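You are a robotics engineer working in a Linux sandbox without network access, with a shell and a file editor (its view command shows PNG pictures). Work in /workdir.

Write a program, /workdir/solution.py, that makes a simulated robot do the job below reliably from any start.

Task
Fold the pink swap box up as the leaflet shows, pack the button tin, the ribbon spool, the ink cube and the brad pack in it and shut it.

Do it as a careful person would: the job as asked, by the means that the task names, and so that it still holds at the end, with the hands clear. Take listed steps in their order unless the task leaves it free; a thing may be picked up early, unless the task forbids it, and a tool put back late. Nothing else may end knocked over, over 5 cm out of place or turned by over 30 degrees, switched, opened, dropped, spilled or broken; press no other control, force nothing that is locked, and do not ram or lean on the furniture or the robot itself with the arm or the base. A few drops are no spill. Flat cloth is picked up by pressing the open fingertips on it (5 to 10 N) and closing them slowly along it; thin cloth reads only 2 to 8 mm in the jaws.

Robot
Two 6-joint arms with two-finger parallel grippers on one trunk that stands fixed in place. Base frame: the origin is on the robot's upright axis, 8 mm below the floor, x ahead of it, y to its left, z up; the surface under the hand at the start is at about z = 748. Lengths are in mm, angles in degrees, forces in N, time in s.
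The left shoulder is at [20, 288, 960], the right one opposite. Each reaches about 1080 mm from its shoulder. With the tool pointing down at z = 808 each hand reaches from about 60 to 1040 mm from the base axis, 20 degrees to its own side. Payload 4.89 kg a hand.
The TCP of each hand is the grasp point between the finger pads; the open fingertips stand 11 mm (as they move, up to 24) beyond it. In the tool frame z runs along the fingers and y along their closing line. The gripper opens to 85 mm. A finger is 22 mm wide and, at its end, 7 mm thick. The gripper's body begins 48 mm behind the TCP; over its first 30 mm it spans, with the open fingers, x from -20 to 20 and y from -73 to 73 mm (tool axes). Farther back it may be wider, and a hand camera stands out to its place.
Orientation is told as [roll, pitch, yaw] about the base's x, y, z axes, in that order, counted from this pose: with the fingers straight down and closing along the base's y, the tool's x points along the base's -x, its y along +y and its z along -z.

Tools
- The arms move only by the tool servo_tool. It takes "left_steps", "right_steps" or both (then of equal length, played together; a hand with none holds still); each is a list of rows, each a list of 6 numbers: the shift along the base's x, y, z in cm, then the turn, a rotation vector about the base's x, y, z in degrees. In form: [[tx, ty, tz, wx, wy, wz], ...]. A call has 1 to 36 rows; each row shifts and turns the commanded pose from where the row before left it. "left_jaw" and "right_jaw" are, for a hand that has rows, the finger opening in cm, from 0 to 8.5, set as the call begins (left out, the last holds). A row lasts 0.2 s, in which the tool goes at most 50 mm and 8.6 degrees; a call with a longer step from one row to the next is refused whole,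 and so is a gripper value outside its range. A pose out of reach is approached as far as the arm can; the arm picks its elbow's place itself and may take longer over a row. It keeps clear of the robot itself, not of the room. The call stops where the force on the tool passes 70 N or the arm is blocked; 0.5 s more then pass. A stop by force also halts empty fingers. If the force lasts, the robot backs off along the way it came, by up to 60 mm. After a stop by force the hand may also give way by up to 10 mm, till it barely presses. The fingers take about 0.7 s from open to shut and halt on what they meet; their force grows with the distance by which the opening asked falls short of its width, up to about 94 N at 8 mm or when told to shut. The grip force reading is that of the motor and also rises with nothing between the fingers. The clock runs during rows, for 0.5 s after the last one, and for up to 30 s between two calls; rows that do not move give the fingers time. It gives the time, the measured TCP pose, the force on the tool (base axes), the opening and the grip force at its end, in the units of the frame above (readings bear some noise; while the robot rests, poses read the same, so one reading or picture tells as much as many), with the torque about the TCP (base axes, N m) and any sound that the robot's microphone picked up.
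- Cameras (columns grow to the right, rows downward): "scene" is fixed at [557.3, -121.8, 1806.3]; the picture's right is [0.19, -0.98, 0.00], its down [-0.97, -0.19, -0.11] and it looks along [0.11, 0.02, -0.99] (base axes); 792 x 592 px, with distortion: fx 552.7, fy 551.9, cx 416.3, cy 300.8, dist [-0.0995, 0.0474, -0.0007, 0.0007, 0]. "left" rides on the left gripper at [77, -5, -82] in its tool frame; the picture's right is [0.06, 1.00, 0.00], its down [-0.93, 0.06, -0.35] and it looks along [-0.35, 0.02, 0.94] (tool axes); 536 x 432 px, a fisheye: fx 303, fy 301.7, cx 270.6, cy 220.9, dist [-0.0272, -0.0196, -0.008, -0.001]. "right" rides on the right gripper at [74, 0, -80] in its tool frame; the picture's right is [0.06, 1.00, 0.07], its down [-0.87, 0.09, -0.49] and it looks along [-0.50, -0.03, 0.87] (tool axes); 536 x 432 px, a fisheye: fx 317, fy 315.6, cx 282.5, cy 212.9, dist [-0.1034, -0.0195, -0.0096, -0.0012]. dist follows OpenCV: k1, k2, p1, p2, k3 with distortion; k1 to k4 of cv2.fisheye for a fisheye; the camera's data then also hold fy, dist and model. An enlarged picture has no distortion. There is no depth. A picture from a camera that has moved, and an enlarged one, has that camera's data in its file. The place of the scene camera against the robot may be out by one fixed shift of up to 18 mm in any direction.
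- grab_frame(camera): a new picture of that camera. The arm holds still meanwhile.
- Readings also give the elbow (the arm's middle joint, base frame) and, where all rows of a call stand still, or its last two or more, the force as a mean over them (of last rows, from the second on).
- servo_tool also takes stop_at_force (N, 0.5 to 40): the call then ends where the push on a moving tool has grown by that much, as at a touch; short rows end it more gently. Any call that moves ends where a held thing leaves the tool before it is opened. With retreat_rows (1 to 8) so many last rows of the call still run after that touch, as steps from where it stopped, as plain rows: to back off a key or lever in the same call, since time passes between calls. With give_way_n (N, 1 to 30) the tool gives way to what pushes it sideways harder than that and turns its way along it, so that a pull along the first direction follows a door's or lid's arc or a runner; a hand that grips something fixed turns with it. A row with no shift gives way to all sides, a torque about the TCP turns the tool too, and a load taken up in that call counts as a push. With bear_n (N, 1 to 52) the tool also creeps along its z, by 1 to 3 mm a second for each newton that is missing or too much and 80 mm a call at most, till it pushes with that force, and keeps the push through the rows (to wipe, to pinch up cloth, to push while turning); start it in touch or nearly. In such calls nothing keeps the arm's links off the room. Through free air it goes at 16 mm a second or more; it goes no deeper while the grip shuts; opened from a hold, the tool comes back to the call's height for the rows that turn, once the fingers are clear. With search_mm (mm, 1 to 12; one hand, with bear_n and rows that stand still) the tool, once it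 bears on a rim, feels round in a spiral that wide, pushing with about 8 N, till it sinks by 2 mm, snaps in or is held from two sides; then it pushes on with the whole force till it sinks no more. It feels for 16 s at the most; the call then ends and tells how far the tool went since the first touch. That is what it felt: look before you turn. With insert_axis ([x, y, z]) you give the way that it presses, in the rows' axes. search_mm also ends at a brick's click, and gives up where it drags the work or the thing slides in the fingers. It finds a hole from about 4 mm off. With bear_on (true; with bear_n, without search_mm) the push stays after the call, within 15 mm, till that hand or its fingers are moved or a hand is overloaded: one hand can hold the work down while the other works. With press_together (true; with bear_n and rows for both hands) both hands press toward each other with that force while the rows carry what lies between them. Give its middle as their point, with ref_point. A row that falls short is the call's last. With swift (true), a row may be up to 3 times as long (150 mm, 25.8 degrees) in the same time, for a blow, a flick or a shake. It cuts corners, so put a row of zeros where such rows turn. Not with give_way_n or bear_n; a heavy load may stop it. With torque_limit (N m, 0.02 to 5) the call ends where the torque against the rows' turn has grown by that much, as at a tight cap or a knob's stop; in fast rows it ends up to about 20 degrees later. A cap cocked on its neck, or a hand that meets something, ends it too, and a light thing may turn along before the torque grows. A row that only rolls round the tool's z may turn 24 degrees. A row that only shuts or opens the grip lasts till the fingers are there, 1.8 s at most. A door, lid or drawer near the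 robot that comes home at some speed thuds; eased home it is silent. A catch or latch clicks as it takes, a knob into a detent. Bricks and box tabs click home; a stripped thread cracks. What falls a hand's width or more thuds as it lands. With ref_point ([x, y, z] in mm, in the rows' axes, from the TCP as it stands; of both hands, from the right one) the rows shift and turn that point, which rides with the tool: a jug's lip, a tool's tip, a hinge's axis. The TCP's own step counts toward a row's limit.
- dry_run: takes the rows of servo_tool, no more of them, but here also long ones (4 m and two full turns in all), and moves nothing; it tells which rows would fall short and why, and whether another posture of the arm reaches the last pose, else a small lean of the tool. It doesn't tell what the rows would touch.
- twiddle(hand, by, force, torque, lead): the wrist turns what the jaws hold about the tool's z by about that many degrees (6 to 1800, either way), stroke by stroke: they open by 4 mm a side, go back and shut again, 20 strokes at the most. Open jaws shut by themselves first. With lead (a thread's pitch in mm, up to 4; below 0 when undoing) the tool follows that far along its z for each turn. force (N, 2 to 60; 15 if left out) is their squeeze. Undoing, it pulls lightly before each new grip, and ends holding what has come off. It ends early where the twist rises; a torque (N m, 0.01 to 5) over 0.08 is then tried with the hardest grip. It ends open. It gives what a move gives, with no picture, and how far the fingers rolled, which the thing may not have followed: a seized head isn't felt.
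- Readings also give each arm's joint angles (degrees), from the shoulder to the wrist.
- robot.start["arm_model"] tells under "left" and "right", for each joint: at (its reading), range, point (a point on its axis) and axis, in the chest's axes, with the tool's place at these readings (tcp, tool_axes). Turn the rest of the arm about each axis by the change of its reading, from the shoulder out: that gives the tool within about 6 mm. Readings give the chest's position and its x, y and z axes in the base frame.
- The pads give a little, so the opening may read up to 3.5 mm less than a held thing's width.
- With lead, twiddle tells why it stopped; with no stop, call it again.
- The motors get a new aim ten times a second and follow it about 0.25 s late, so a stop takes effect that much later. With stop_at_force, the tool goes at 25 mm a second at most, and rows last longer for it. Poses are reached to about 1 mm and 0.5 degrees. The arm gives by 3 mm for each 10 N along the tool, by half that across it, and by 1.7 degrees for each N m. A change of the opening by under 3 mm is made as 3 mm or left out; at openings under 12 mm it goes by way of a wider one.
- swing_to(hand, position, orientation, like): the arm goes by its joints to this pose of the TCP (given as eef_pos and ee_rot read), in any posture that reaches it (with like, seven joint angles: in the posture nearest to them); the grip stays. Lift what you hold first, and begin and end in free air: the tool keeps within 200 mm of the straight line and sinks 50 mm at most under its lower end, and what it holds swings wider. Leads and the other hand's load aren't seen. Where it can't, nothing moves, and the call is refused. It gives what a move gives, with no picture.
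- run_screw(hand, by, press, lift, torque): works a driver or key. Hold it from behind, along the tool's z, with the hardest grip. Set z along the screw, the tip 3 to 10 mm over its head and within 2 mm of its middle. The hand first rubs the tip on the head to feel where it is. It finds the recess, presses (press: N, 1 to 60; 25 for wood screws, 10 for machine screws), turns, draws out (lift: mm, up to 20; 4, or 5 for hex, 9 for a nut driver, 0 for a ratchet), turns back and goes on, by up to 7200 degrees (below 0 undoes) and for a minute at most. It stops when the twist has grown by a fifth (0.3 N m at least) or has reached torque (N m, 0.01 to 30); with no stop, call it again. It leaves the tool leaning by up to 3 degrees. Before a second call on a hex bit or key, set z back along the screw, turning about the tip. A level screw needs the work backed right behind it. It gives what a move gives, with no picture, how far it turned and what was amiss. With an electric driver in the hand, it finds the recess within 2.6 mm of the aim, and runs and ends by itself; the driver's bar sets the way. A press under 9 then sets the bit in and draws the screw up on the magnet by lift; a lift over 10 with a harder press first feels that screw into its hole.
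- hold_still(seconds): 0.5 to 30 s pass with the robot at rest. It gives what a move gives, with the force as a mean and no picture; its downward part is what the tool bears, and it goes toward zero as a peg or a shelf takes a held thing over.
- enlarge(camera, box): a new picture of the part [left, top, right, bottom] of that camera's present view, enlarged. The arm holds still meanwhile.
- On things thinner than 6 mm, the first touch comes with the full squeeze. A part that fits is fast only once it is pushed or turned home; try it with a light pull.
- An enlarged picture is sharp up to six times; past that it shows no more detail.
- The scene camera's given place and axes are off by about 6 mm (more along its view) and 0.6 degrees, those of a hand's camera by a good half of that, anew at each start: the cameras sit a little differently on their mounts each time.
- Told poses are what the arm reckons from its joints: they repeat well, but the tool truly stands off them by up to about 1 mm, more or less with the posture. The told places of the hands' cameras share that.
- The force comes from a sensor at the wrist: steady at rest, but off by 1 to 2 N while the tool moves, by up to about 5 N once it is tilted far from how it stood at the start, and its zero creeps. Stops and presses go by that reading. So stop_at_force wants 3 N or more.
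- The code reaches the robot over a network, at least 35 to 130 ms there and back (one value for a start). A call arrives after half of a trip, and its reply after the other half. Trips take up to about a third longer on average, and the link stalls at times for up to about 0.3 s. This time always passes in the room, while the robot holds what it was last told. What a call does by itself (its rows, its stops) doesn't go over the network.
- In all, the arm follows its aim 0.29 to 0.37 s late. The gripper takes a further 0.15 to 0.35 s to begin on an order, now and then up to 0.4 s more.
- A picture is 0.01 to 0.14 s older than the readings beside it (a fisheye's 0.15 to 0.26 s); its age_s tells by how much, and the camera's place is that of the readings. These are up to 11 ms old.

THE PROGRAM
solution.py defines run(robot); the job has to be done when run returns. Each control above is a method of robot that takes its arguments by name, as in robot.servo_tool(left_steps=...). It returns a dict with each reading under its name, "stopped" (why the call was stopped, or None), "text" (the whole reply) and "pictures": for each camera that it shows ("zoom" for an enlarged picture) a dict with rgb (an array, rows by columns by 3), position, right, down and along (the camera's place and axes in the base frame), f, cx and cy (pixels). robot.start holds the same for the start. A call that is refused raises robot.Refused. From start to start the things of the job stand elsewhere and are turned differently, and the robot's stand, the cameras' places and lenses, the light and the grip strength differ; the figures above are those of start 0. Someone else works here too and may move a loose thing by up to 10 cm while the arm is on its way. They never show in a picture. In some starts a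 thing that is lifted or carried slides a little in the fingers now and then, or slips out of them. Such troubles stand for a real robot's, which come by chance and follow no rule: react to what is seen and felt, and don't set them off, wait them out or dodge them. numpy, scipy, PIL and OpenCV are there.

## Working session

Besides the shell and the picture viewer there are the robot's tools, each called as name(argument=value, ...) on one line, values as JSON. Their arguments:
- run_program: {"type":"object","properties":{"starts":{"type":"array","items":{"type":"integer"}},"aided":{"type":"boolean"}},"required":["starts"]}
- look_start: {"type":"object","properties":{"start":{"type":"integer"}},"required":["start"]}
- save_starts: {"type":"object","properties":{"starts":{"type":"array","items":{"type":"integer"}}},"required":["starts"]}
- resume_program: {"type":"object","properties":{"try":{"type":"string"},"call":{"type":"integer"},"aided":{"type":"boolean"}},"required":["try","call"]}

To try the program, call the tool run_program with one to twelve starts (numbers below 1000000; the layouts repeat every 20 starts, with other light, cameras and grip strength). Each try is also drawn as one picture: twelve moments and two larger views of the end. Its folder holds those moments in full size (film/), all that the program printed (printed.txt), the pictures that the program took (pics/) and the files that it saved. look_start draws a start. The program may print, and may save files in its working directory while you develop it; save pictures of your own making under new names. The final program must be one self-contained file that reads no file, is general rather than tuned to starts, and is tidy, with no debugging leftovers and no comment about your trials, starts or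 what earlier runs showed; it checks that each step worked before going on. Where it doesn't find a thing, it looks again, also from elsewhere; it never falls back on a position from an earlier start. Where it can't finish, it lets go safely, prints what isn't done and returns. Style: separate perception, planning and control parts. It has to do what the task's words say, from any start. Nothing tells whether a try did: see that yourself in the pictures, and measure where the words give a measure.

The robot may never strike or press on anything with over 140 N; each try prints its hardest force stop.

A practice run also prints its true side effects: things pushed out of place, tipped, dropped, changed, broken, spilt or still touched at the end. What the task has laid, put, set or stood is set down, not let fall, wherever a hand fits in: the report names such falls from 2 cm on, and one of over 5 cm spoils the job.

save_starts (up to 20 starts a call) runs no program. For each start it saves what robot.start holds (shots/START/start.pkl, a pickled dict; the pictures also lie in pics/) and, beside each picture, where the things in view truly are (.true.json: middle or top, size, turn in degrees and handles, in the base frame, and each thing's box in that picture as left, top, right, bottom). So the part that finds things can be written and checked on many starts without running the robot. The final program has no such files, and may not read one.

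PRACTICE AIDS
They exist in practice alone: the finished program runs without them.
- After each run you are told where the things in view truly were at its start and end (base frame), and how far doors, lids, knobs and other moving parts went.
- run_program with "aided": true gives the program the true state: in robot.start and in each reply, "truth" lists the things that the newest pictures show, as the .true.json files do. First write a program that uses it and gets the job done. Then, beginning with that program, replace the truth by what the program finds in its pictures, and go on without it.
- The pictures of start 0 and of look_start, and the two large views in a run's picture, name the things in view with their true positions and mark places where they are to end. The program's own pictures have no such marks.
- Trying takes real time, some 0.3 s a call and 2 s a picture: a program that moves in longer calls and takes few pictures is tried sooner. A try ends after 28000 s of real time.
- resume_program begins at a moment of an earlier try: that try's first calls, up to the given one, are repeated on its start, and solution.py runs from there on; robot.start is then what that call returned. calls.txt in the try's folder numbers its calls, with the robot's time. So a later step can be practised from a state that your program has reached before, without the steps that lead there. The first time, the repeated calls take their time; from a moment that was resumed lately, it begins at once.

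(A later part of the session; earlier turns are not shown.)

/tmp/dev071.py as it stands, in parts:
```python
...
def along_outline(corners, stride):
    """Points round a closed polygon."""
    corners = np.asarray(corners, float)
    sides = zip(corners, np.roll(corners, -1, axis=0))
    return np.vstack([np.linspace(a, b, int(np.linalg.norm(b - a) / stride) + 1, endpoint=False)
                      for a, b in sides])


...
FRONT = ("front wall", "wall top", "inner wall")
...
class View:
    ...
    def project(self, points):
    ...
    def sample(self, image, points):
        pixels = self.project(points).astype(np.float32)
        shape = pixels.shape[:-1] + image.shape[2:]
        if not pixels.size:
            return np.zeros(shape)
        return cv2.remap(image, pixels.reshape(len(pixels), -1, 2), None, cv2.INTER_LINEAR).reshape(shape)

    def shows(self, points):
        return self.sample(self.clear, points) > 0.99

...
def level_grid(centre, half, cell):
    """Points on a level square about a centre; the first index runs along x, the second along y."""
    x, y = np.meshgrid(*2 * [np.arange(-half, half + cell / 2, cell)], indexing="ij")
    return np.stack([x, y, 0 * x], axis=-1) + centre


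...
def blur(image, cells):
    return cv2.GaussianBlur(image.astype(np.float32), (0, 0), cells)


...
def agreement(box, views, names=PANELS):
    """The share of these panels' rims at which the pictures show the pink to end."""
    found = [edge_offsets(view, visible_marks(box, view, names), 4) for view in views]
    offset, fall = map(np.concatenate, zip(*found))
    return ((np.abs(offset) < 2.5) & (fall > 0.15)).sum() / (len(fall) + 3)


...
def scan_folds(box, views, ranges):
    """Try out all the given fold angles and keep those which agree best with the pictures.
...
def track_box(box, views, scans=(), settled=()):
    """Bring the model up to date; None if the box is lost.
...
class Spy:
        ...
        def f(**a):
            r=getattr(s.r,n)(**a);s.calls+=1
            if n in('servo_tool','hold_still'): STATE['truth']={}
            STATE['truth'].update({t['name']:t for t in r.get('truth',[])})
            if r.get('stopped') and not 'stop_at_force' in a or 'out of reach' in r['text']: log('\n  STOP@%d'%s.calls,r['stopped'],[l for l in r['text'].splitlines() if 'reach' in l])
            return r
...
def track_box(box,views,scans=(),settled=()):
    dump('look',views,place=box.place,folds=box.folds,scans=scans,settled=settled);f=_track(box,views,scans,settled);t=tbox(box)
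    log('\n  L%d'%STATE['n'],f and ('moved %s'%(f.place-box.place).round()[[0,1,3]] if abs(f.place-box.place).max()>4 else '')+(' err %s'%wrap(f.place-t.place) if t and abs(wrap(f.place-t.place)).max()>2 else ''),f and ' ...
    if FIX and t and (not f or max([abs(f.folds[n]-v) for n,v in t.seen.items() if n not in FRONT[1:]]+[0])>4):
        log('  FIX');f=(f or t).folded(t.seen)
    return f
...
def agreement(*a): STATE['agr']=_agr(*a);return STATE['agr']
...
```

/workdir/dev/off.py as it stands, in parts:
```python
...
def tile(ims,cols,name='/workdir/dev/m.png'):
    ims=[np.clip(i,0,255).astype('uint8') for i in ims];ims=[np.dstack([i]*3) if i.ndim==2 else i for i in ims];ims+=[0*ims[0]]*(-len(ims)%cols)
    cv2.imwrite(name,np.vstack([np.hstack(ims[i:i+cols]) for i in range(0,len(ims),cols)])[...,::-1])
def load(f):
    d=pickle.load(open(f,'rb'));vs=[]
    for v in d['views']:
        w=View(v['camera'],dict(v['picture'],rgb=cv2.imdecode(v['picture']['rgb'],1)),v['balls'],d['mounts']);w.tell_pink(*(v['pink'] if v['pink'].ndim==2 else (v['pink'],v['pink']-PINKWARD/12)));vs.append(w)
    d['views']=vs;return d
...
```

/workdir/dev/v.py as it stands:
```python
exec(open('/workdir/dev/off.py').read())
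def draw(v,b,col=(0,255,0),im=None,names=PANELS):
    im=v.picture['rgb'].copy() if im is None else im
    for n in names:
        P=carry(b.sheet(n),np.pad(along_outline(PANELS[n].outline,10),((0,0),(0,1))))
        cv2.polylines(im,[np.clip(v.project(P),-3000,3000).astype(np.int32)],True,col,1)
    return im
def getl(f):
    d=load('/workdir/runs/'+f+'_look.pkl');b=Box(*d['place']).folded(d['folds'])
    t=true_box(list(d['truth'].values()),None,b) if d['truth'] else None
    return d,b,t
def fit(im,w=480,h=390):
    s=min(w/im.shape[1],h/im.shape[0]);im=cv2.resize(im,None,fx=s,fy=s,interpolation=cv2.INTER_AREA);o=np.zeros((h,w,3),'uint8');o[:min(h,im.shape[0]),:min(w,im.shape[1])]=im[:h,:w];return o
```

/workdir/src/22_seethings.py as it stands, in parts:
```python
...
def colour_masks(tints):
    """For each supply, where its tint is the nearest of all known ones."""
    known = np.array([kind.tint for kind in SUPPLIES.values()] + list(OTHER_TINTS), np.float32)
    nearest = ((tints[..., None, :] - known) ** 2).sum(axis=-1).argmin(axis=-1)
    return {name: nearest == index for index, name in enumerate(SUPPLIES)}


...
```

```bash
cd /workdir && sed -n '1,/^def slot/p' src/30*
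```

```text
# ======================================================================================
# Planning: the fingers' routes
# ======================================================================================
# A route maps names to legs in the order in which they run. Creases spring back by about
# two fifths, so each one is bent well past square and held there for some seconds.

Leg = namedtuple("Leg", "poses gap stride swing dwell push limit", defaults=(45.0, 8.0, 0.0, 0.0, 0.0))
ACROSS = turn(Z, 90)
UPRIGHT = {"back wall": 90.0, "lid": 0.0}
LID_AT_REST = {"back wall": 25.0, "lid": 14.0}
TUCK = steps(60.0, 76.0, 2.0)
SLOTS = dict(zip(SUPPLIES, itertools.product((-1, 1), (-25.0, 39.0))))


def touch(frame, point, facing=np.eye(4), spot=(0.0, 0.0, 0.0), gap=0.0):
    """The tool pose that puts a spot of the fingers on a point of the frame.

    The spot is counted from the middle of the fingertips, with y along the closing line and z
    toward the wrist; facing turns these axes against the frame's.
    """
    return frame @ shift(*point) @ facing @ shift(-spot[0], -spot[1], fingertip(gap) - spot[2]) @ DOWN


def above(pose, height):
    return shift(z=height) @ pose


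def behind(pose, distance):
    return pose @ shift(z=-distance)


def sweep(hinge, facing, radius, angles, along=0.0):
    """Poses in which the shut fingertips push a panel's outer face round its hinge."""
    poses = []
    for angle in angles:
        panel = hinge @ turn(Y, -angle)
        corner = np.clip(5 * facing[:3, :3].T @ panel[:3, 2], -1, 1) * (HALF_WIDTH, THICKNESS, 0)
        poses.append(touch(np.eye(4), carry(panel, (radius, along, -CARD / 2)), facing, corner))
    return poses


def bearing_of(frame):
    return turn(Z, atan2(frame[1, 0], frame[0, 0]))


def walk_route(floor, length, gap, roll, hand):
    """Get a flat edge off the table: one finger rubs it up, the other takes it over from below.

    Returns the legs and a function that places the second finger's corner in the hinge's plane.
    """
    half, skew, push = gap / 2 + THICKNESS, 5.0 * 74 / (gap + 14), 4.5
    rise = 2 * half * sin(roll) + 0.6
    edge = np.sqrt(length ** 2 - rise ** 2) - push

    def pose(point, yaw, tip, finger, up=0.0):
        facing = turn(Z, hand * yaw) @ turn(X, hand * tip)
        return touch(floor, point, facing, (-HALF_WIDTH, hand * finger * half, up), gap)

    def first(out, height, yaw=skew, tip=0.0):
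        return pose((out, hand * half, height), yaw, tip, 1)

    def second(out, height, up=0.0, level=False):
        return pose((out, spot[1], height), *((0, 0) if level else (-skew, roll)), -1, up)

    spot = edge, hand * half * (1 - 2 * cos(roll)), 0.6
    return {
        "near": Leg([first(length + 5, 95), first(length + 5, 6)], gap),
        "land": Leg([first(length + 5, -2)] * 2, gap, 3.0, push=3.5),
        "slide": Leg([first(length - push, -2)] * 2, gap, 3.0, push=7.0),
        "rub": Leg([first(edge, rise, skew, roll), first(edge, rise, 0, roll), second(edge, 0.6)],
                   gap, 4.0, 2.5),
    }, second


def side_routes(box, name, bend, dwell):
    hinge, fold = box.hinge(name), box.folds[name]
    floor, facing = hinge @ shift(z=-CARD / 2), bearing_of(hinge)
    ahead = sweep(hinge, facing, 40, steps(max(30, fold - 25), bend, 16))
    back = sweep(hinge, facing, 40, steps(bend - 17, 70, 20))
    finish = {"bend": Leg(ahead, 0.0, dwell=dwell), "leave": Leg(back + [above(back[-1], 60)], 0.0)}
    beside = touch(floor, (60, 0, 10))
    if fold > 20:
        yield {"near": Leg([above(beside, 85), beside], 0.0), **finish}
        return
    for hand in (1, -1):
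        route, finger = walk_route(floor, PANELS[name].length, 60.0, 4.5, hand)
        arc = [finger(46 * cos(angle), 46 * sin(angle) - 5) for angle in (20, 30, 45, 60)]
        yield {**route, "raise": Leg(arc, 60.0, 8.0), "regrip": Leg([beside] * 2, 0.0), **finish}


def ear_routes(box, name, bend):
    """Sweep an upright ear round with the flank of the shut fingers.

    Its tip must not dip into the creases under it, so the side is first eased outward, and the
    fingers push low down and climb as they go.
    """
    side = PANELS[name].parent
    hinge = box.folded({side: 90.0}).hinge(name)
    end = -np.sign(hinge[2, 1])

    def easing(facing, angle):
        return touch(np.eye(4), carry(box.hinge(side) @ turn(Y, -angle), (42, 62 * end, 12)), facing)

    def pushing(facing, angle):
        ear = hinge @ turn(Y, -angle)
        height = np.interp(angle, (-60, 0, 100), (16, 8, 28))
        flank = 12.5 + (50 - height) * max(facing[:3, 2] @ ear[:3, 2], 0)
        return touch(np.eye(4), carry(ear, (45, -height * end, -CARD / 2 - flank)), facing)

    for (lean, toward), yaw in itertools.product(((18, 40), (18, 0), (18, 75), (8, 30), (0, 0)), (0, 90)):
        facing = bearing_of(box.hinge(side)) @ tilt(lean, toward * end) @ turn(Z, yaw)
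        ease = [easing(facing, angle) for angle in (112, 80, 86)]
        ahead = [pushing(facing, angle) for angle in steps(box.folds[name] - 22, bend, 16)]
        back = [pushing(facing, angle) for angle in steps(bend - 20, 68, 25)]
        yield {"near": Leg([above(ease[0], 60), *ease, above(ease[-1], 28), above(ahead[0], 58), ahead[0]], 0.0, 30.0),
               "bend": Leg(ahead[1:], 0.0, dwell=5.0, limit=12.0),
               "leave": Leg(back + [above(back[-1], 70)], 0.0)}


def front_raise_routes(box):
    floor = box.hinge("front wall") @ shift(z=-CARD / 2)
    over = [(53.5, 74), (30.5, 86), (2.5, 90), (-21.5, 84), (-35.5, 70), (-40.5, 56)]
    for hand in (1, -1):
        route, finger = walk_route(floor, 104.0, 42.0, 8.0, hand)
        arc = [finger(*point) for point in ((93.5, 14), (86.5, 28), (76.5, 48))]
        roll = [finger(*point, level=True) for point in over]
        yield {**route,
               "raise": Leg(arc + roll, 42.0, 12.0, 4.0, 3.0),
               "leave": Leg(roll[-2:0:-1] + [finger(70, 80, level=True), finger(75, 125, level=True)],
                            42.0, 22.0)}


def front_lock_routes(box):
    """Roll the wall top and the inner wall over the ears, and clasp them with the tabs over their slots.

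    The tabs would wedge on the base under a plain squeeze, so the hand rocks to lift them on.
    """
    def astride(out, height, lean=0.0, gap=0.0):
        return touch(box.hinge("front wall"), (out, aside, height - CARD / 2), tilt(lean) @ ACROSS,
                     (0, gap / 2, 0), gap)

    def spot(wall, over):
        top = min(97, max(over / 2, over - 10))
        out, height = box.folded(dict(zip(FRONT, (wall, top, over - top)))).reach("inner wall", 35)
        return out + CARD / 2 * sin(wall + over), height - 0.5

    def clasping(over, lean):
        out, height = spot(90, over)
        gap = (1 - out) / cos(lean) + 30 * max(-sin(lean), 0)
        return Leg([astride(out + 1, height, lean, gap)] * 2, gap)

    for aside in (-30, 30):
        bends = (45, 42), (60, 55), (75, 70), (88, 85), (90, 100), (90, 112)
        if box.folds["front wall"] > 80:
            bends = bends[-1:]
            near = Leg([above(astride(*spot(*bends[0]), 20, 52), 110)], 52.0)
        elif box.folds["inner wall"] < 30:
            out = 45 + max(box.reach("inner wall")[0], 0)
            near = Leg([astride(out, height, 20, 52) for height in (135, 78)], 52.0)
        else:
            way, bends = ((-5, 145), (-5, 76), (-57, 75)), bends[3:]
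            near = Leg([astride(*point, 32, 70) for point in way], 70.0, 15.0)
        rock = zip(np.linspace(-9, -4, 11), np.clip(np.linspace(-13, 13, 11), -9, 8))
        yield {"near": near,
               "roll": Leg([astride(*spot(*bend), 20, 52) for bend in bends], 52.0, 10.0),
               "turn": clasping(132, 6),
               "clasp": clasping(150, -8),
               "rock": Leg([astride(out, 24, lean) for out, lean in rock] + [astride(-3.3, 23)], 0.0),
               "squeeze": Leg([astride(-3.3, 23)] * 2, 0.0),
               "ease": Leg([astride(-3.3, 23)] * 5, 9.0),
               "open": Leg([astride(out, 23) for out in (-3.3, -3.3, -3.3, -12, -20)], OPEN),
               "leave": Leg([astride(-20, 135)], OPEN, 25.0)}


def back_routes(box):
    """Lift the flap's edge; the finger climbs faster than the edge, or only the lid's crease would bend."""
    floor, (out, height) = box.hinge("back wall") @ shift(z=-CARD / 2), box.reach("flap")
    way = ((8, 243), (15, 244.5), (25, 246), (35, 247), (50, 248), (65, 247), (76, 243), (85, 237), (93, 232))
    for hand in (1, -1):
        route, finger = walk_route(floor, 245.8, 60.0, 12.0, hand)
        arc = [finger(radius * cos(angle), radius * sin(angle), 14) for angle, radius in way
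               if radius * cos(angle) < out - 4]
        if height > 20:
            route = {"near": Leg([finger(out + 14, height + 80), finger(out + 14, height, 16)], 60.0)}
        yield {**route,
               "raise": Leg(arc, 60.0, 20.0, 4.0, 2.0),
               "leave": Leg(arc[-2:-6:-1] + [finger(215, 135), finger(245, 150), finger(245, 220)], 60.0)}


def wall_share(box):
    """The part of the lid's swing that the back wall's crease takes; the lid's own takes the rest."""
    wall, lid = box.folds["back wall"], box.folds["lid"]
    return np.clip(wall / max(wall + lid, 1), 0.2, 0.85)


def lid_raised(box, angle):
    wall = wall_share(box) * angle
    return box.folded({"back wall": wall, "lid": angle - wall})


def lid_upright(box, wall):
    return box.folded({"back wall": wall, "lid": 90 - wall, "flap": 0.0})


def lid_routes(box):
    """Push the half-raised lid upright with one open finger and pinch it from above."""
    hinge, rest = box.hinge("back wall"), box.folds["back wall"] + box.folds["lid"]

    def hooking(angle, clear=0.0):
        out, height = lid_raised(box, angle).reach("flap")
        return touch(hinge, (out + clear, 0, height), ACROSS, (0, -OPEN / 2, 25), OPEN)

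    out, height = lid_raised(box, 90).reach("lid", 132)
    hold = touch(hinge, (out, 0, height - CARD / 2), ACROSS)
    yield {"near": Leg([above(hooking(rest, 14), 75), hooking(rest, 14)], OPEN),
           "raise": Leg([hooking(angle) for angle in steps(rest, 79, 8)], OPEN, 25.0),
           "narrow": Leg([above(hold, 35)] * 3, 16.0, 4.0),
           "lower": Leg([hold], 16.0, 12.0),
           "pinch": Leg([hold] * 3, 0.0)}


def wall_arc(box, pose, fold):
    """Poses in which the pinched lid stays upright while it leads the back wall round to a fold."""
    grip = inverse(box.sheet("lid")) @ pose
    return [lid_upright(box, wall).sheet("lid") @ grip for wall in steps(box.folds["back wall"], fold, 15)[1:]]


def balanced(box):
    """The box with its lid upright and its back wall where the two set creases' springs balance."""
    return lid_upright(box, 46 + lid_raised(box, 90).folds["back wall"] / 4)


def lid_release_route(box, pose):
    back = box.hinge("back wall")[:3, 0]
    way = [shift(*(out * back + up * Z)) @ pose for out, up in ((25, 30), (70, 35), (90, 110))]
    return {"open": Leg([pose] * 3, OPEN), "leave": Leg(way, OPEN, 20.0)}


def slide_routes(box, move):
    """Take the box by a raised side and slide it over the table."""
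    for name, lean in itertools.product(SIDES, (0, 20, -20)):
        if box.folds[name] > 75:
            start = touch(box.hinge(name), (0, 0, 28), tilt(lean, 90) @ ACROSS)
            end = shift(*move) @ start
            yield {"near": Leg([above(start, 90), start], 40.0, 30.0),
                   "pinch": Leg([start] * 3, 0.0),
                   "slide": Leg([end], 0.0, 15.0),
                   "open": Leg([end] * 3, 40.0),
                   "leave": Leg([above(end, 90)], 40.0)}


def spin_leg(box, pose, yaw, move):
    """Slide the held box, then turn it about the middle of its base."""
    grip = inverse(box.pose) @ pose
    return Leg([box.moved(*move[:2], part).pose @ grip for part in steps(0, yaw, 7.9)], 0.0, 15.0)


def wing_routes(box, name):
    hinge, bend = box.hinge(name), 172
    for lean in (55, 65):
        facing = bearing_of(hinge) @ tilt(lean) @ ACROSS
        ahead = sweep(hinge, facing, 34, steps(box.folds[name] - 40, bend, 16))
        back = sweep(hinge, facing, 34, steps(bend - 20, 70, 25))
        yield {"near": Leg([behind(ahead[0], 90), ahead[0]], 0.0),
               "bend": Leg(ahead[1:], 0.0, dwell=5.0, limit=14.0),
               "leave": Leg(back + [behind(back[-1], 110)], 0.0)}


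def flap_routes(box, pose):
    """Slide the pinch up from the lid to the flap and break the flap's crease by swinging the lid back."""
    names, bent, eased = ("back wall", "lid", "flap"), (19, 4, 120), (74, 6, 60)

    def swing(first, last):
        return [box.folded(dict(zip(names, folds))).sheet("flap") @ inverse(box.sheet("flap"))
                for folds in np.linspace(first, last, 14)]

    there = swing([box.folds[name] for name in names], bent)
    back = swing(bent, eased)[1::2] + swing(eased, (38, 14, 66))[4::3]
    for lean in (0, 20, -20):
        pinch = above(pose, 33) @ shift(z=fingertip(0)) @ turn(Y, lean) @ shift(z=-fingertip(0))
        yield {"loosen": Leg([pose] * 2, 12.0),
               "slide": Leg([pinch], 12.0, 12.0),
               "pinch": Leg([pinch] * 3, 0.0),
               "bend": Leg([move @ pinch for move in there], 0.0, dwell=4.0),
               "back": Leg([move @ pinch for move in back], 0.0),
               "open": Leg([back[-1] @ pinch] * 2, 60.0),
               "leave": Leg([behind(back[-1] @ pinch, 80)], 60.0)}


def shut_routes(box):
    """Stand the back wall up, then fold the lid over with one open finger while the other backs that wall.

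    The wings pass over the back ears only if the wall leads. So the lid is lifted just enough for
    the fingers to get down behind it; they push at its foot, and only then spread over the crease.
    """
    back, rest = box.hinge("back wall"), box.folds["back wall"] + box.folds["lid"]

    def hooking(angle, clear=0.0):
        out, height = lid_raised(box, angle).reach("lid")
        lean, depth = (np.interp(angle, (35, 70), ends) for ends in ((15, 28), (24, 60)))
        return touch(back, (out + clear, 0, max(height, 55)), tilt(lean) @ ACROSS, (0, OPEN / 2 + 12, depth), OPEN)

    def pushing(wall, fold, reach, lean, gap=0.0):
        lid = inverse(back) @ box.folded({"back wall": wall}).hinge("lid") @ turn(Y, -fold)
        point = carry(lid, (reach, 0, -CARD / 2))
        return touch(back, point, tilt(lean) @ ACROSS, (0, gap / 2 + THICKNESS, 0), gap)

    def astride(fold, gap=OPEN):
        lean = np.interp(fold, (45, TUCK[0], 90), (50, 38, 9)) - (OPEN - gap) / 10
        return pushing(90, fold, ((gap + THICKNESS) * cos(lean) - 3) / sin(fold), lean, gap)

    stand = [pushing(wall, 40, 10, 32 + wall / 10) for wall in steps(26, 86, 9)]
    gaps = steps(0, OPEN, 30)[1:]
    spread = stand[-1:] + [shift(*(2 * back[:3, 0])) @ astride(45, gap) for gap in gaps]
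    down = [astride(fold) for fold in steps(TUCK[-1], 90, 3)]
    away = [shift(*(out * back[:3, 0] + up * Z)) @ down[-1] for out, up in ((8, 25), (90, 130))]
    yield {"near": Leg([above(hooking(rest, 25), 110), hooking(rest, 25)], OPEN),
           "raise": Leg([hooking(angle) for angle in steps(min(rest, 60), 66, 9)], OPEN, 22.0),
           "dive": Leg([pushing(30, 40, 70, 35), shift(*(20 * back[:3, 0])) @ stand[0]], 0.0, 12.0),
           "stand": Leg(stand, 0.0, limit=16.0),
           **{f"spread to {gap:.0f}": Leg([start] * 3 + [end], gap, 10.0)
              for gap, start, end in zip(gaps, spread, spread[1:])},
           "swing": Leg([astride(fold) for fold in steps(50, TUCK[0], 5)], OPEN, limit=14.0),
           "enter": Leg([astride(fold) for fold in TUCK], OPEN),
           "down": Leg(down, OPEN, limit=14.0),
           "leave": Leg(away, OPEN, 30.0)}


def tuck_route(box, hold):
    """From its hold on the front wall, the other hand bends the flap in and leads it behind that wall."""
    facing = hold @ DOWN
    facing[:3, 3] = 0
    aside = carry(inverse(box.pose) @ hold, (0, 0, fingertip(0)))[0]

    def pushing(lid, flaps):
        return sweep(box.folded({"back wall": 88.5, "lid": lid + 1.5}).hinge("flap"), facing, 27, flaps, -aside)

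    lead = [pushing(lid, [124])[0] for lid in TUCK]
    press = touch(box.pose, (aside, -52, 53), turn(Z, -box.place[3]) @ facing)
    away = shift(*(-22 * box.pose[:3, 1] + 12 * Z)) @ lead[-1]
    return {"near": Leg([behind(hold, 30), behind(hold, 70), *pushing(TUCK[0], [box.folds["flap"] - 25])], 0.0),
            "bend": Leg(pushing(TUCK[0], steps(box.folds["flap"] - 10, 124, 10)), 0.0),
            "enter": Leg(lead, 0.0),
            "away": Leg([away, above(away, 35)], 0.0, 15.0),
            "press": Leg([above(press, 30), above(press, 8), above(press, 3), above(press, -3)], 0.0, 30.0),
            "leave": Leg([above(press, 10), behind(press, 120)], 0.0)}


def base_holds(box, bearings=range(0, 360, 45)):
    """Poses in which shut fingertips stand on the base, leaning toward one of the bearings."""
    grid = itertools.product((-42, 0, 42), (-36, 0, 36), (18, 28, 38), bearings, range(0, 360, 90))
    return np.array([touch(box.pose, (x, y, CARD + sin(lean) * (THICKNESS if roll % 180 else HALF_WIDTH)),
                           turn(Z, toward) @ tilt(lean) @ turn(Z, roll))
                     for x, y, lean, toward, roll in grid])


def tab_press(box, hold):
    """A hold on the base, moved so that the fingers' lowest edge stands on one end of the wall top."""
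    local = inverse(box.pose) @ hold
    tip, along = carry(local, fingertip(0) * Z), local[:3, 2]
    edge = tip + (tip[2] - CARD) * (along[2] * along - Z) / (1 - along[2] ** 2)
    return box.pose @ shift(*((-66 * np.sign(along[0]), -76.5, 53.2) - edge)) @ local


def wall_holds(box):
    """Poses in which the end of the shut fingers bears on the front wall's outer top edge."""
    grid = itertools.product((-20, 0, 20), (36, 42), (0, 180))
    return np.array([touch(box.pose, (x, -83, 53), turn(Z, -90) @ tilt(lean) @ ACROSS, (0, -2, 0)) @ turn(Z, roll)
                     for x, lean, roll in grid])


def slot(box, name):
```

View /workdir/runs/074_start48/film.png

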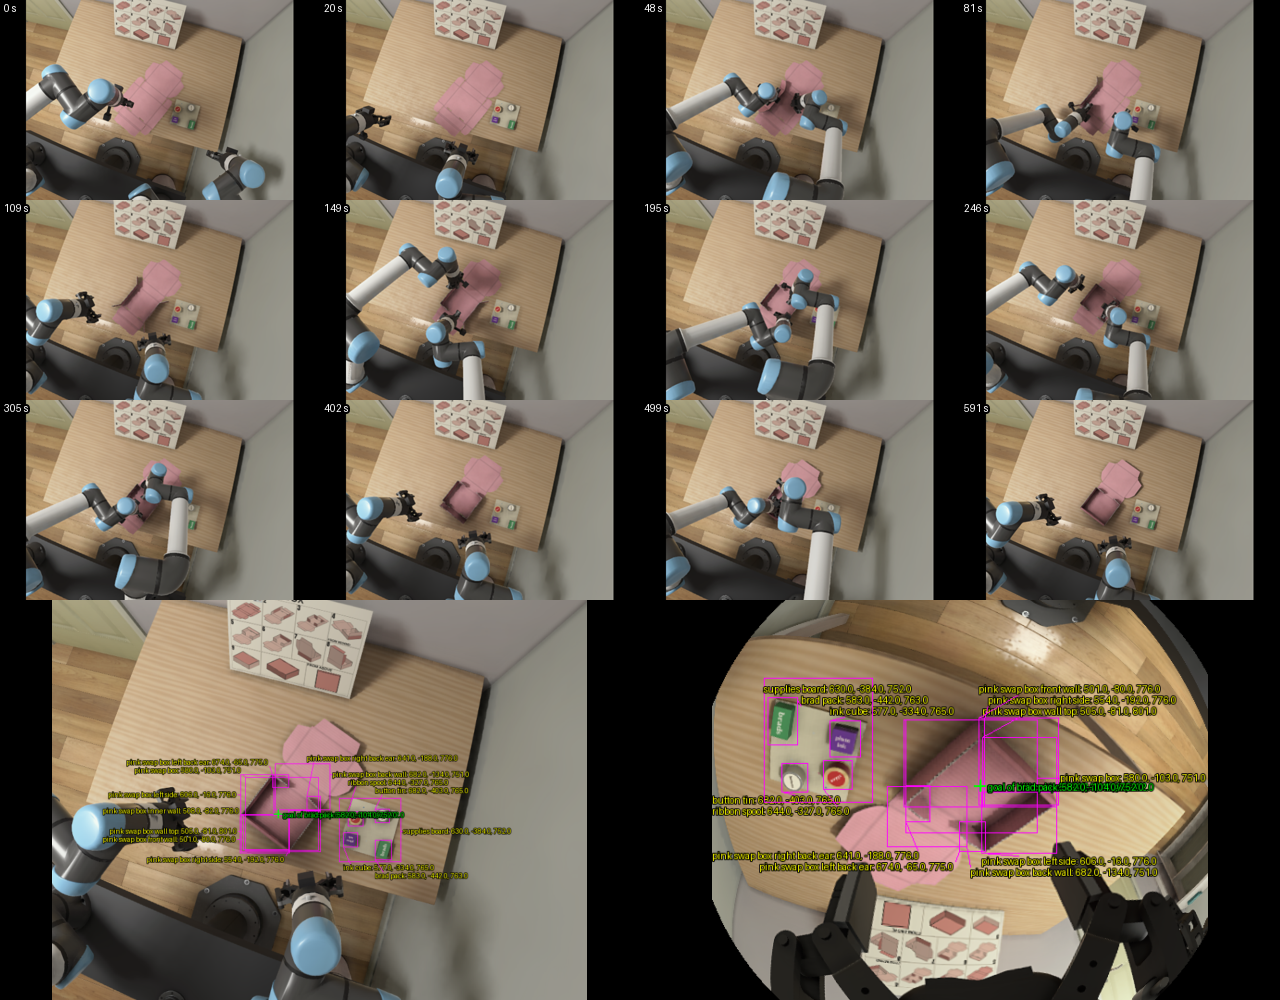

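```bash
cd /workdir && cat > /tmp/a.py <<'E'
exec(open('/workdir/dev/v.py').read())
ims=[]
d,b,t=getl('074_start48/016');f=track_box(b,d['views'],d['scans'],d['settled'])
print({n:round(f.folds[n]) for n in FRONT},{n:round(t.folds[n]) for n in FRONT})
for v in d['views']: ims.append(fit(draw(v,f,(0,255,0),None,FRONT)))
S=pickle.load(open('runs/074_start48/state_152.pkl','rb'))
d,b,t=getl('074_start48/014');v=d['views'][0];im=v.picture['rgb'].copy()
cv2.polylines(im,[v.project(np.pad(along_outline(S['ground'],10),((0,0),(0,1)),constant_values=b.place[2])).astype(np.int32)],True,(0,255,0),1);ims.append(fit(im))
for k in (36,37):
    d=load('runs/074_start65/%03d_item.pkl'%k);v=d['views'][0];im=v.picture['rgb'].copy()*(0.5+0.5*(v.clear>0))[...,None];ims.append(fit(im.astype('uint8')))
tile(ims,3)
E
python3 /tmp/a.py; cat src/21*
```

```text
{'front wall': 43, 'wall top': 59, 'inner wall': 41} {'front wall': 44, 'wall top': 44, 'inner wall': 4}
# ======================================================================================
# Perception: the box
# ======================================================================================
# The card's faces are pink and its cut edges grey, so the model is fitted to the lines
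# along which pink ends.

SURE = 0.55
Rim = namedtuple("Rim", "flat outward cut")
Marks = namedtuple("Marks", "panel flat place across along")


def panel_rim(name, stride=8.0):
    corners = np.pad(PANELS[name].outline, ((0, 0), (0, 1)))
    flat, outward = [], []
    for start, end in zip(corners, np.roll(corners, -1, axis=0)):
        count = int(np.linalg.norm(end - start) / stride)
        flat += [start + (end - start) * (k + 0.5) / count for k in range(count)]
        outward += [np.cross(unit(end - start), Z)] * count
    flat, outward = np.array(flat), np.array(outward)
    joined = [other for other in PANELS if other == PANELS[name].parent or name == PANELS[other].parent]
    crease = np.any([on_panel(other, flat + outward) for other in joined], axis=0)
    return Rim(flat + outward * crease[:, None], outward, ~crease)


RIMS = {name: panel_rim(name) for name in PANELS}


def family(names):
    """The panels and all that hang on them."""
    children = [name for name in PANELS if PANELS[name].parent in names and name not in names]
    return family([*names, *children]) if children else list(names)


def first_hit(sheets, eye, points):
    """How far behind each point its line of sight first meets card; infinite if it meets none."""
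    depth = np.full(len(points), np.inf)
    for name, sheet in sheets.items():
        start, ends = carry(inverse(sheet), eye), carry(inverse(sheet), points)
        part = start[2] / (start[2] - ends[:, 2] + 1e-9)
        hit = on_panel(name, start + part[:, None] * (ends - start)) & (part > 0)
        depth = np.where(hit, np.minimum(depth, part), depth)
    return (depth - 1) * np.linalg.norm(points - eye, axis=1)


def rim_marks(sheets, eye):
    """Marks round the faces that a camera sees, and how wide the cut edge beside each looks."""
    parts = []
    for name, sheet in sheets.items():
        rim = RIMS[name]
        flat = rim.flat + Z * CARD / 2 * np.sign((eye - sheet[:3, 3]) @ sheet[:3, 2])
        place, outward = carry(sheet, flat), rim.outward @ sheet[:3, :3].T
        sight, along = unit(place - eye), np.cross(sheet[:3, 2], outward)
        across = unit(np.cross(along, sight))
        face = (across * outward).sum(axis=1, keepdims=True)
        edge = -CARD * rim.cut * (sight * outward).sum(axis=1)
        columns = np.full(len(flat), list(PANELS).index(name)), flat, place, across * np.sign(face), along, edge
        parts.append([column[np.abs(face[:, 0]) > 0.1] for column in columns])
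    *columns, edge = map(np.concatenate, zip(*parts))
    return Marks(*columns), edge


def visible_marks(box, view, names):
    """The marks of these panels which nothing hides and beyond which no pink follows."""
    sheets, eye = {name: box.sheet(name) for name in PANELS}, view.pose[:3, 3]
    marks, edge = rim_marks({name: sheets[name] for name in names}, eye)
    inner, outer = marks.place - 2.5 * marks.across, marks.place + 4 * marks.across
    within, beyond = first_hit(sheets, eye, np.vstack([inner, outer])).reshape(2, -1)
    keep = (within > -8) & (np.isinf(beyond) | (beyond > 0) & (edge > 1.5))
    keep &= view.shows(inner) & view.shows(outer)
    return Marks(*(column[keep] for column in marks))


def edge_offsets(view, marks, reach):
    """How far from each mark the pink ends, and how plainly."""
    offsets = np.arange(-reach - 2, reach + 2.1, 0.5)
    probes = (marks.place[:, None, None] + offsets[:, None] * marks.across[:, None, None]
              + np.array([-3, -1, 1, 3])[:, None, None] * marks.along[:, None, None])
    profile = view.sample(view.pinkness, probes).mean(axis=1)
    fall = -8 * ndimage.gaussian_filter1d(profile, 2.0, order=1, mode="nearest")
    best = (fall * np.exp(-0.5 * (offsets / reach) ** 2))[:, 1:-1].argmax(axis=1)
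    before, top, after = (fall[np.arange(len(best)), best + k] for k in range(3))
    fraction = np.clip(0.5 * (after - before) / np.maximum(2 * top - before - after, 1e-6), -2, 2)
    return offsets[best + 1] + 0.5 * fraction, top


class BoxFit:
    """Fits the box's place and folds, and on request the cameras' mounts, to some views."""

    def __init__(self, box, views, folds=(), names=PANELS, height=0.05, mounts=()):
        self.box, self.views, self.names = box.moved(), views, names
        self.folds, self.cameras = list(folds), list(mounts)
        loose = {"scene": [8.0, 8.0, 10.0, 0.6, 0.6, 0.6]}
        self.slack = np.hstack([[50, 50, height, 20], [15] * len(folds)]
                               + [loose.get(camera, [3.5] * 3 + [0.35] * 3) for camera in self.cameras])
        known = [box.place, [box.folds[name] for name in folds]]
        self.values = np.hstack(known + [views[0].mounts[camera] for camera in self.cameras])
        self.prior = np.hstack(known + [np.zeros(6)] * len(self.cameras))

    def apply(self, values):
        self.box.place, folds, mounts = np.split(values, [4, 4 + len(self.folds)])
        self.box.folds.update(zip(self.folds, folds))
        self.views[0].mounts.update(zip(self.cameras, mounts.reshape(-1, 6)))

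    def misses(self, values, matches):
        self.apply(values)
        sheets = np.array([self.box.sheet(name) for name in PANELS])
        misses = []
        for view, marks, target, normal in matches:
            sheet = sheets[marks.panel]
            place = np.einsum("kij,kj->ki", sheet[:, :3, :3], marks.flat) + sheet[:, :3, 3]
            misses.append(((view.project(place) - target) * normal).sum(axis=1))
        return np.concatenate(misses)

    def step(self, reach):
        matches, plain = [], []
        for view in self.views:
            marks = visible_marks(self.box, view, self.names)
            offset, fall = edge_offsets(view, marks, reach)
            pixel = view.project(marks.place)
            normal = view.project(marks.place + marks.across) - pixel
            matches.append((view, marks, pixel + offset[:, None] * normal,
                            normal / (normal ** 2).sum(axis=1, keepdims=True)))
            plain.append(np.clip(4 * fall - 0.5, 0, 1))
        miss = self.misses(self.values, matches)
        slopes = np.array([self.misses(self.values + nudge, matches) - miss
                           for nudge in 0.01 * np.eye(len(self.values))]) / 0.01
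        weighted = slopes * np.concatenate(plain) / (1 + (3 * miss / reach) ** 2) / 4
        self.values = self.values - np.linalg.solve(
            weighted @ slopes.T + np.diag(self.slack ** -2.0),
            weighted @ miss + (self.values - self.prior) / self.slack ** 2)
        self.apply(self.values)

    def run(self, reaches=(8, 5, 3, 3)):
        for reach in reaches:
            self.step(reach)
        return self.box


def agreement(box, views, names=PANELS):
    """The share of these panels' rims at which the pictures show the pink to end."""
    found = [edge_offsets(view, visible_marks(box, view, names), 4) for view in views]
    offset, fall = map(np.concatenate, zip(*found))
    return ((np.abs(offset) < 2.5) & (fall > 0.15)).sum() / (len(fall) + 3)


def rim_scores(sheets, view, probe):
    """For each shape that some panels may take, how plainly the pink ends at their rims."""
    scores = 0.0
    for name, sheet in sheets.items():
        axes, normal = sheet[:, :3, :3].transpose(0, 2, 1), sheet[:, None, :3, 2]
        middle, outward = RIMS[name].flat @ axes + sheet[:, None, :3, 3], RIMS[name].outward @ axes
        sight = middle - view.pose[:3, 3]
        side = -np.sign((sight * normal).sum(axis=-1, keepdims=True))
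        across = side * unit(np.cross(sight, np.cross(normal, outward)))
        place = middle + side * normal * CARD / 2
        inner, outer = place - (probe + 0.5) * across, place + probe * across
        fall = view.sample(view.pinkness, inner) - view.sample(view.pinkness, outer)
        scores += (fall * view.shows(place)).sum(axis=1)
    return scores


def cover_scores(box, sheets, view, shrink=4):
    """For each shape that some panels may take, the area of pink less other colours that they add."""
    def outlines(name, sheet):
        rim = np.pad(along_outline(PANELS[name].outline, 60.0), ((0, 0), (0, 1)))
        pixels = view.project(rim @ sheet[:, :3, :3].transpose(0, 2, 1) + sheet[:, None, :3, 3])
        return np.rint(np.clip(pixels, -4000, 4000) / shrink).astype(np.int32)

    def filled(polygons):
        mask = np.zeros(gain.shape, np.float32)
        for polygon in polygons:
            cv2.fillPoly(mask, [polygon], 1.0)
        return mask

    gain = ((2 * view.pinkness - 1) * view.clear)[::shrink, ::shrink]
    gain = gain * (1 - filled(outlines(name, box.sheet(name)[None])[0] for name in PANELS if name not in sheets))
    cell = shrink * np.linalg.norm(view.pose[:3, 3] - box.place[:3]) / view.picture["f"]
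    shapes = zip(*(outlines(name, sheet) for name, sheet in sheets.items()))
    return cell ** 2 * np.array([np.vdot(gain, filled(polygons)) for polygons in shapes])


def scan_folds(box, views, ranges):
    """Try out all the given fold angles and keep those which agree best with the pictures.

    Where these tell little, the angles that the model has already are preferred.
    """
    names = family(ranges)
    extent = max(sum(PANELS[name].length for name in names if name not in WINGS + EARS), 50)
    probe = max(1.5, extent * np.radians(max(angles.step for angles in ranges.values())) / 2)
    shapes = [box.folded(dict(zip(ranges, angles))) for angles in itertools.product(*ranges.values())]
    sheets = {name: np.array([shape.sheet(name) for shape in shapes]) for name in names}
    scores = sum(rim_scores(sheets, view, probe) + cover_scores(box, sheets, view) / 100 for view in views)
    surprise = np.array([max(abs(shape.folds[name] - box.folds[name]) for name in ranges) for shape in shapes])
    return shapes[(scores + 3 * np.exp(-(surprise / 12) ** 2)).argmax()]


def lid_fold(box, views):
    """The fold of a nearly shut lid: that at which all views agree best on where its label is."""
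    label = level_grid(PANEL_POINTS["lid"].mean(axis=0) - CARD / 2 * Z, 64, 1.5)

    def likeness(fold):
        points = carry(box.folded({"lid": fold}).sheet("lid"), label)
        prints = [(view.sample(view.pinkness, points) - 0.5) * view.shows(points) for view in views]
        return sum(np.vdot(*pair) for pair in itertools.combinations(prints, 2))

    return max(range(60, 102), key=likeness)


def search_box(box, views, half, yaws, cell=4.0):
    """Find the box in its present shape anywhere within half of its place."""
    grid = level_grid(box.place[:3], half + 340, cell)
    fields = []
    for view in views:
        slope = np.array(np.gradient(blur(view.sample(view.chroma @ PINKWARD, grid), 1.5)))
        slope *= ndimage.binary_erosion(view.shows(grid), iterations=3) / np.hypot(np.hypot(*slope), 0.1)
        fields.append(-blur(np.gradient(slope[0], axis=0) + np.gradient(slope[1], axis=1), 1.0))
    best = -np.inf, box
    for yaw in yaws:
        shape, score = box.moved(yaw=yaw), 0.0
        for view, field in zip(views, fields):
            shadow = np.zeros((181, 181), np.float32)
            for name, panel in PANELS.items():
                corners = view.cast(carry(shape.sheet(name), np.pad(panel.outline, ((0, 0), (0, 1)))), box.place[2])
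                cv2.fillPoly(shadow, [np.rint((corners - box.place[:3])[:, 1::-1] / cell + 90).astype(np.int32)], 1.0)
            score = score + correlate(field, shadow)
        if score.max() > best[0]:
            best = score.max(), shape.moved(*(grid[peak(score)] - box.place[:3])[:2])
    return best[1]


def track_box(box, views, scans=(), settled=()):
    """Bring the model up to date; None if the box is lost.

    The scans give the folds that may have changed much; the settled ones cannot have changed.
    """
    loose = family([name for ranges in scans for name in ranges])
    firm = [name for name in PANELS if name not in loose]
    bent = [name for name in firm if abs(box.folds.get(name, 0)) > 10 and name not in settled]
    found = BoxFit(box, views, bent, firm).run((10, 6, 3))
    if agreement(found, views, firm) < SURE:
        found = BoxFit(search_box(box, views, 140, range(-60, 61, 4)), views, bent, firm).run((10, 6, 3))
        if agreement(found, views, firm) < SURE:
            return None
    for ranges in scans:
        found = scan_folds(found, views, ranges)
    return BoxFit(found, views, bent + [name for name in loose if name not in settled]).run()
```

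View /workdir/dev/m.png

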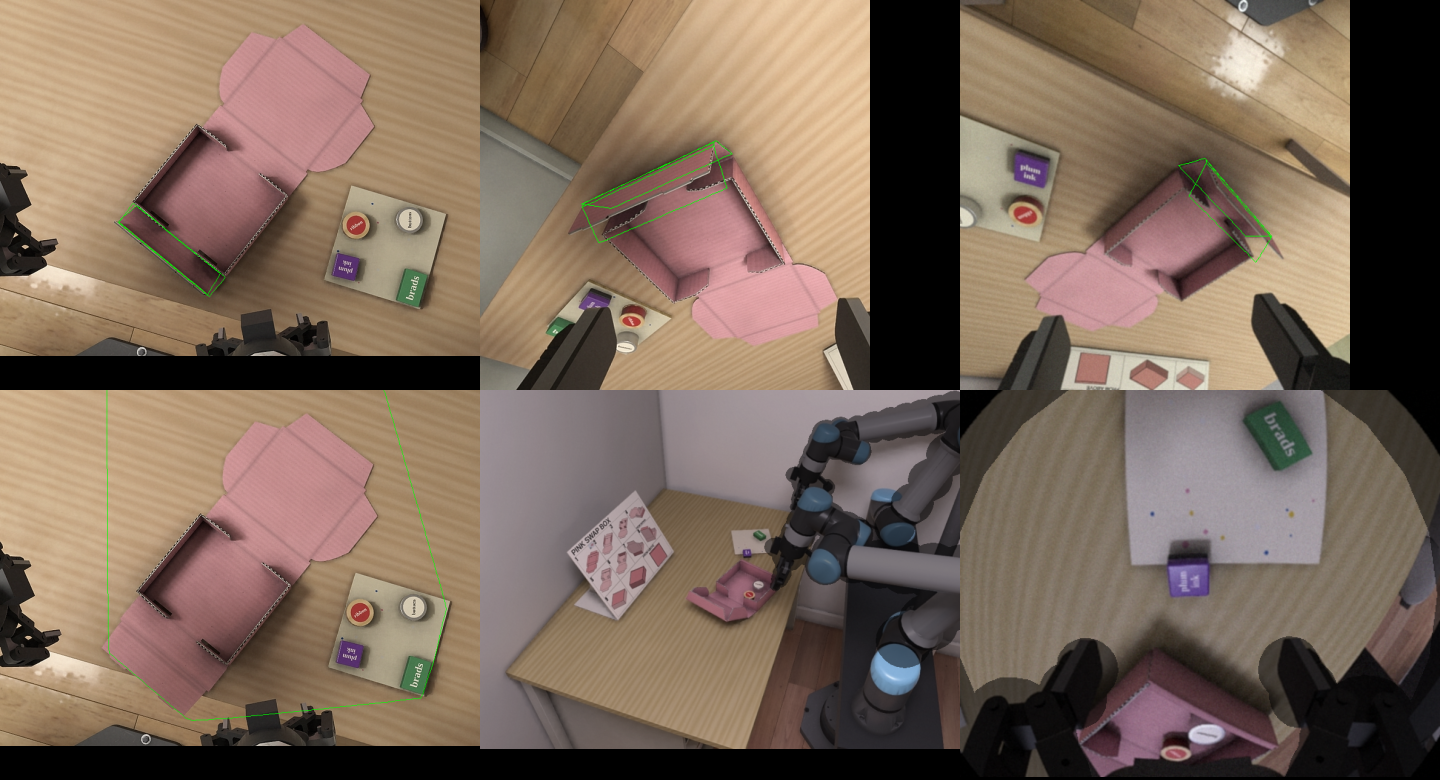

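```bash
cd /workdir && cat src/20* && cat > /tmp/a.py <<'E'
exec(open('/workdir/dev/v.py').read())
for k in (34,37):
    d=load('runs/074_start65/%03d_item.pkl'%k);v=d['views'][0];t=d['truth']['ink cube']
    g=level_grid(np.array(t['centre'])+(0,0,9),14,1.0);T=(blur(v.sample(v.chroma,g),1.0)-v.pink)
    print(k,v.camera,v.pink,np.percentile(T.reshape(-1,2),(10,50,90),axis=0).round(2).tolist(),colour_masks(T)['ink cube'].mean(),v.shows(g).mean(),d['centre'],np.median(v.sample(v.rgb,g),axis=(0,1)))
d,b,t=getl('074_start48/016');print(d['scans'],{n:round(b.folds[n]) for n in FRONT})
s=scan_folds(b,d['views'],d['scans'][0]);print({n:round(s.folds[n]) for n in FRONT})
f=track_box(b,d['views'],d['scans'],d['settled'])
for x in (s,f,t): print(agreement(x,d['views'],FRONT))
E
python3 /tmp/a.py; cat dev/t_all.py
```

```text
# ======================================================================================
# Perception: pictures
# ======================================================================================

PINKWARD = np.array([3.0, 1.7], np.float32)


class View:
    """One picture, with the camera's place and the parts of the arms that may hide things."""

    def __init__(self, camera, picture, balls, mounts):
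        self.camera, self.picture, self.balls, self.mounts = camera, picture, balls, mounts
        self.rgb = cv2.GaussianBlur(picture["rgb"].astype(np.float32), (0, 0), 0.7)
        self.told = np.eye(4)
        self.told[:3] = np.column_stack([picture[key] for key in ("right", "down", "along", "position")])
        self.clear = self.unmasked()
        self.chroma, self.pink, self.pinkness = chroma(self.rgb), None, None

    @property
    def pose(self):
        """The told pose, put right by what has been found out about this camera's mount."""
        error = self.mounts[self.camera].reshape(2, 3)
        move, spin = error @ self.told[:3, :3] if self.camera == "scene" else error
        return self.told @ shift(*move) @ turn(spin)

    def project(self, points):
        x, y, z = np.moveaxis(carry(inverse(self.pose), points), -1, 0)
        lens, spread = self.picture, np.maximum(np.hypot(x, y), 1e-9)
        k = np.zeros(5) if lens.get("dist") is None else lens["dist"]
        angle = np.arctan2(spread, z)
        if lens.get("model") == "fisheye":
            scale = np.where(angle < 1.1, angle * np.polyval([*k[3::-1], 1], angle ** 2), 9) / spread
            u, v = x * scale, y * scale
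        else:
            x, y = (np.tan(np.minimum(angle, 1.2)) / spread * part for part in (x, y))
            square = x * x + y * y
            scale = np.polyval([k[4], k[1], k[0], 1], np.minimum(square, 1.3))
            u = x * scale + 2 * k[2] * x * y + k[3] * (square + 2 * x * x)
            v = y * scale + 2 * k[3] * x * y + k[2] * (square + 2 * y * y)
        return np.stack([lens["f"] * u + lens["cx"], (lens.get("fy") or lens["f"]) * v + lens["cy"]], axis=-1)

    def unmasked(self):
        """1 where the picture shows the room, 0 where it shows the robot or the lens's dark rim."""
        clear = np.ones(self.rgb.shape[:2], np.float32)
        ring = np.arange(0, 360, 15)[:, None]
        if self.picture.get("model") == "fisheye":
            rim = self.project(carry(self.pose, sin(54) * (cos(ring) * X + sin(ring) * Y) + cos(54) * Z))
            clear = cv2.fillPoly(0 * clear, [rim.astype(np.int32)], 1.0)
        eye = self.pose[:3, 3]
        for centre, radius in zip(*self.balls):
            sight = unit(centre - eye)
            if np.linalg.norm(centre - eye) > 2 * radius and sight @ self.pose[:3, 2] > 0.3:
                side = unit(np.cross(sight, self.pose[:3, 0]))
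                rim = self.project(centre + (radius + 3) * (cos(ring) * side + sin(ring) * np.cross(sight, side)))
                cv2.fillPoly(clear, [np.clip(rim, -5000, 5000).astype(np.int32)], 0.0)
        return clear

    def sample(self, image, points):
        pixels = self.project(points).astype(np.float32)
        shape = pixels.shape[:-1] + image.shape[2:]
        if not pixels.size:
            return np.zeros(shape)
        return cv2.remap(image, pixels.reshape(len(pixels), -1, 2), None, cv2.INTER_LINEAR).reshape(shape)

    def shows(self, points):
        return self.sample(self.clear, points) > 0.99

    def tell_pink(self, pink, table):
        """Scale the colours from 0, for grey and for the table, to 1 for the card."""
        tint, contrast = self.chroma - pink, pink - table
        pinkness = 1 + np.minimum(tint @ PINKWARD, tint @ contrast / max(contrast @ contrast, 0.15 ** 2))
        self.pink, self.pinkness = pink, np.clip(pinkness, 0, 1).astype(np.float32)

    def cast(self, points, height):
        """Where the lines of sight through the points meet a level plane."""
        eye = self.pose[:3, 3]
        return eye + (points - eye) * (height - eye[2]) / np.minimum(points[..., 2:] - eye[2], -20)


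def level_grid(centre, half, cell):
    """Points on a level square about a centre; the first index runs along x, the second along y."""
    x, y = np.meshgrid(*2 * [np.arange(-half, half + cell / 2, cell)], indexing="ij")
    return np.stack([x, y, 0 * x], axis=-1) + centre


def chroma(rgb):
    """Redness and blueness, which hardly change with the brightness."""
    logs = np.log(rgb + 6)
    return np.stack([logs[..., 0] - logs[..., 1], logs[..., 2] - logs[..., 1]], axis=-1)


def blur(image, cells):
    return cv2.GaussianBlur(image.astype(np.float32), (0, 0), cells)


def correlate(image, kernel):
    return cv2.filter2D(image.astype(np.float32), -1, kernel.astype(np.float32),
                        borderType=cv2.BORDER_CONSTANT)


def peak(image):
    return np.unravel_index(image.argmax(), image.shape)


34 right [0.3 0.2] [[-0.15, 0.18], [-0.04, 0.42], [0.07, 0.6]] 0.7063020214030915 1.0 [ 585.5 -262.5  754.5] [ 92.8  70.4 132.7]
37 right [0.3 0.2] [[-0.17, 0.14], [-0.1, 0.3], [-0.01, 0.47]] 0.37217598097502974 1.0 [ 574.1 -231.1  754.5] [112.2  93.1 153.1]
({'front wall': range(0, 96, 4), 'wall top': range(0, 96, 4)},) {'front wall': 50, 'wall top': 38, 'inner wall': 2}
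{'front wall': 48, 'wall top': 40, 'inner wall': 2}
0.8181818181818182
0.8646616541353384
0.8773006134969326
exec(open('/workdir/dev/off.py').read())
from multiprocessing import Pool
def one(n):
    job=Job(Fake(tr.start(n)));b=job.bench;t=true_box(list(tr.truth(n).values()))
    try: b.find_blank(10.0,list(b.eyes.first.values()))
    except Exception as e: return n,None
    v=b.eyes.first['scene'];L=find_leaflet(v,b.box);T=tr.truth(n);its=[Item(k,np.array([*T[k]['centre'][:2],b.table+6]),T[k]['yaw']) for k in SUPPLIES if k in T]
    G=find_table(v,b.box,(L,find_board(v,b.box,its))) if L is not None and its else None
    ar=lambda o:0 if o is None else round(cv2.contourArea(o.astype('f4'))/1000)
    return n,(round(agreement(b.box,list(b.eyes.first.values())),2),ar(L),ar(G))
R=dict(Pool(2).map(one,sorted(int(os.path.basename(d)) for d in glob.glob('shots/*'))));pickle.dump(R,open(sys.argv[1],'wb'))
if sys.argv[2:]:
    O=pickle.load(open(sys.argv[2],'rb'))
    for n in R:
        if not R[n] or not O[n] or (abs(np.subtract(R[n],O[n]))>(.06,8,15)).any(): print(n,np.array(O[n]).tolist(),np.array(R[n]).tolist())
print('agr min',min(r[0] for r in R.values() if r),'no leaflet',[n for n,r in R.items() if not r or not r[1]])
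```

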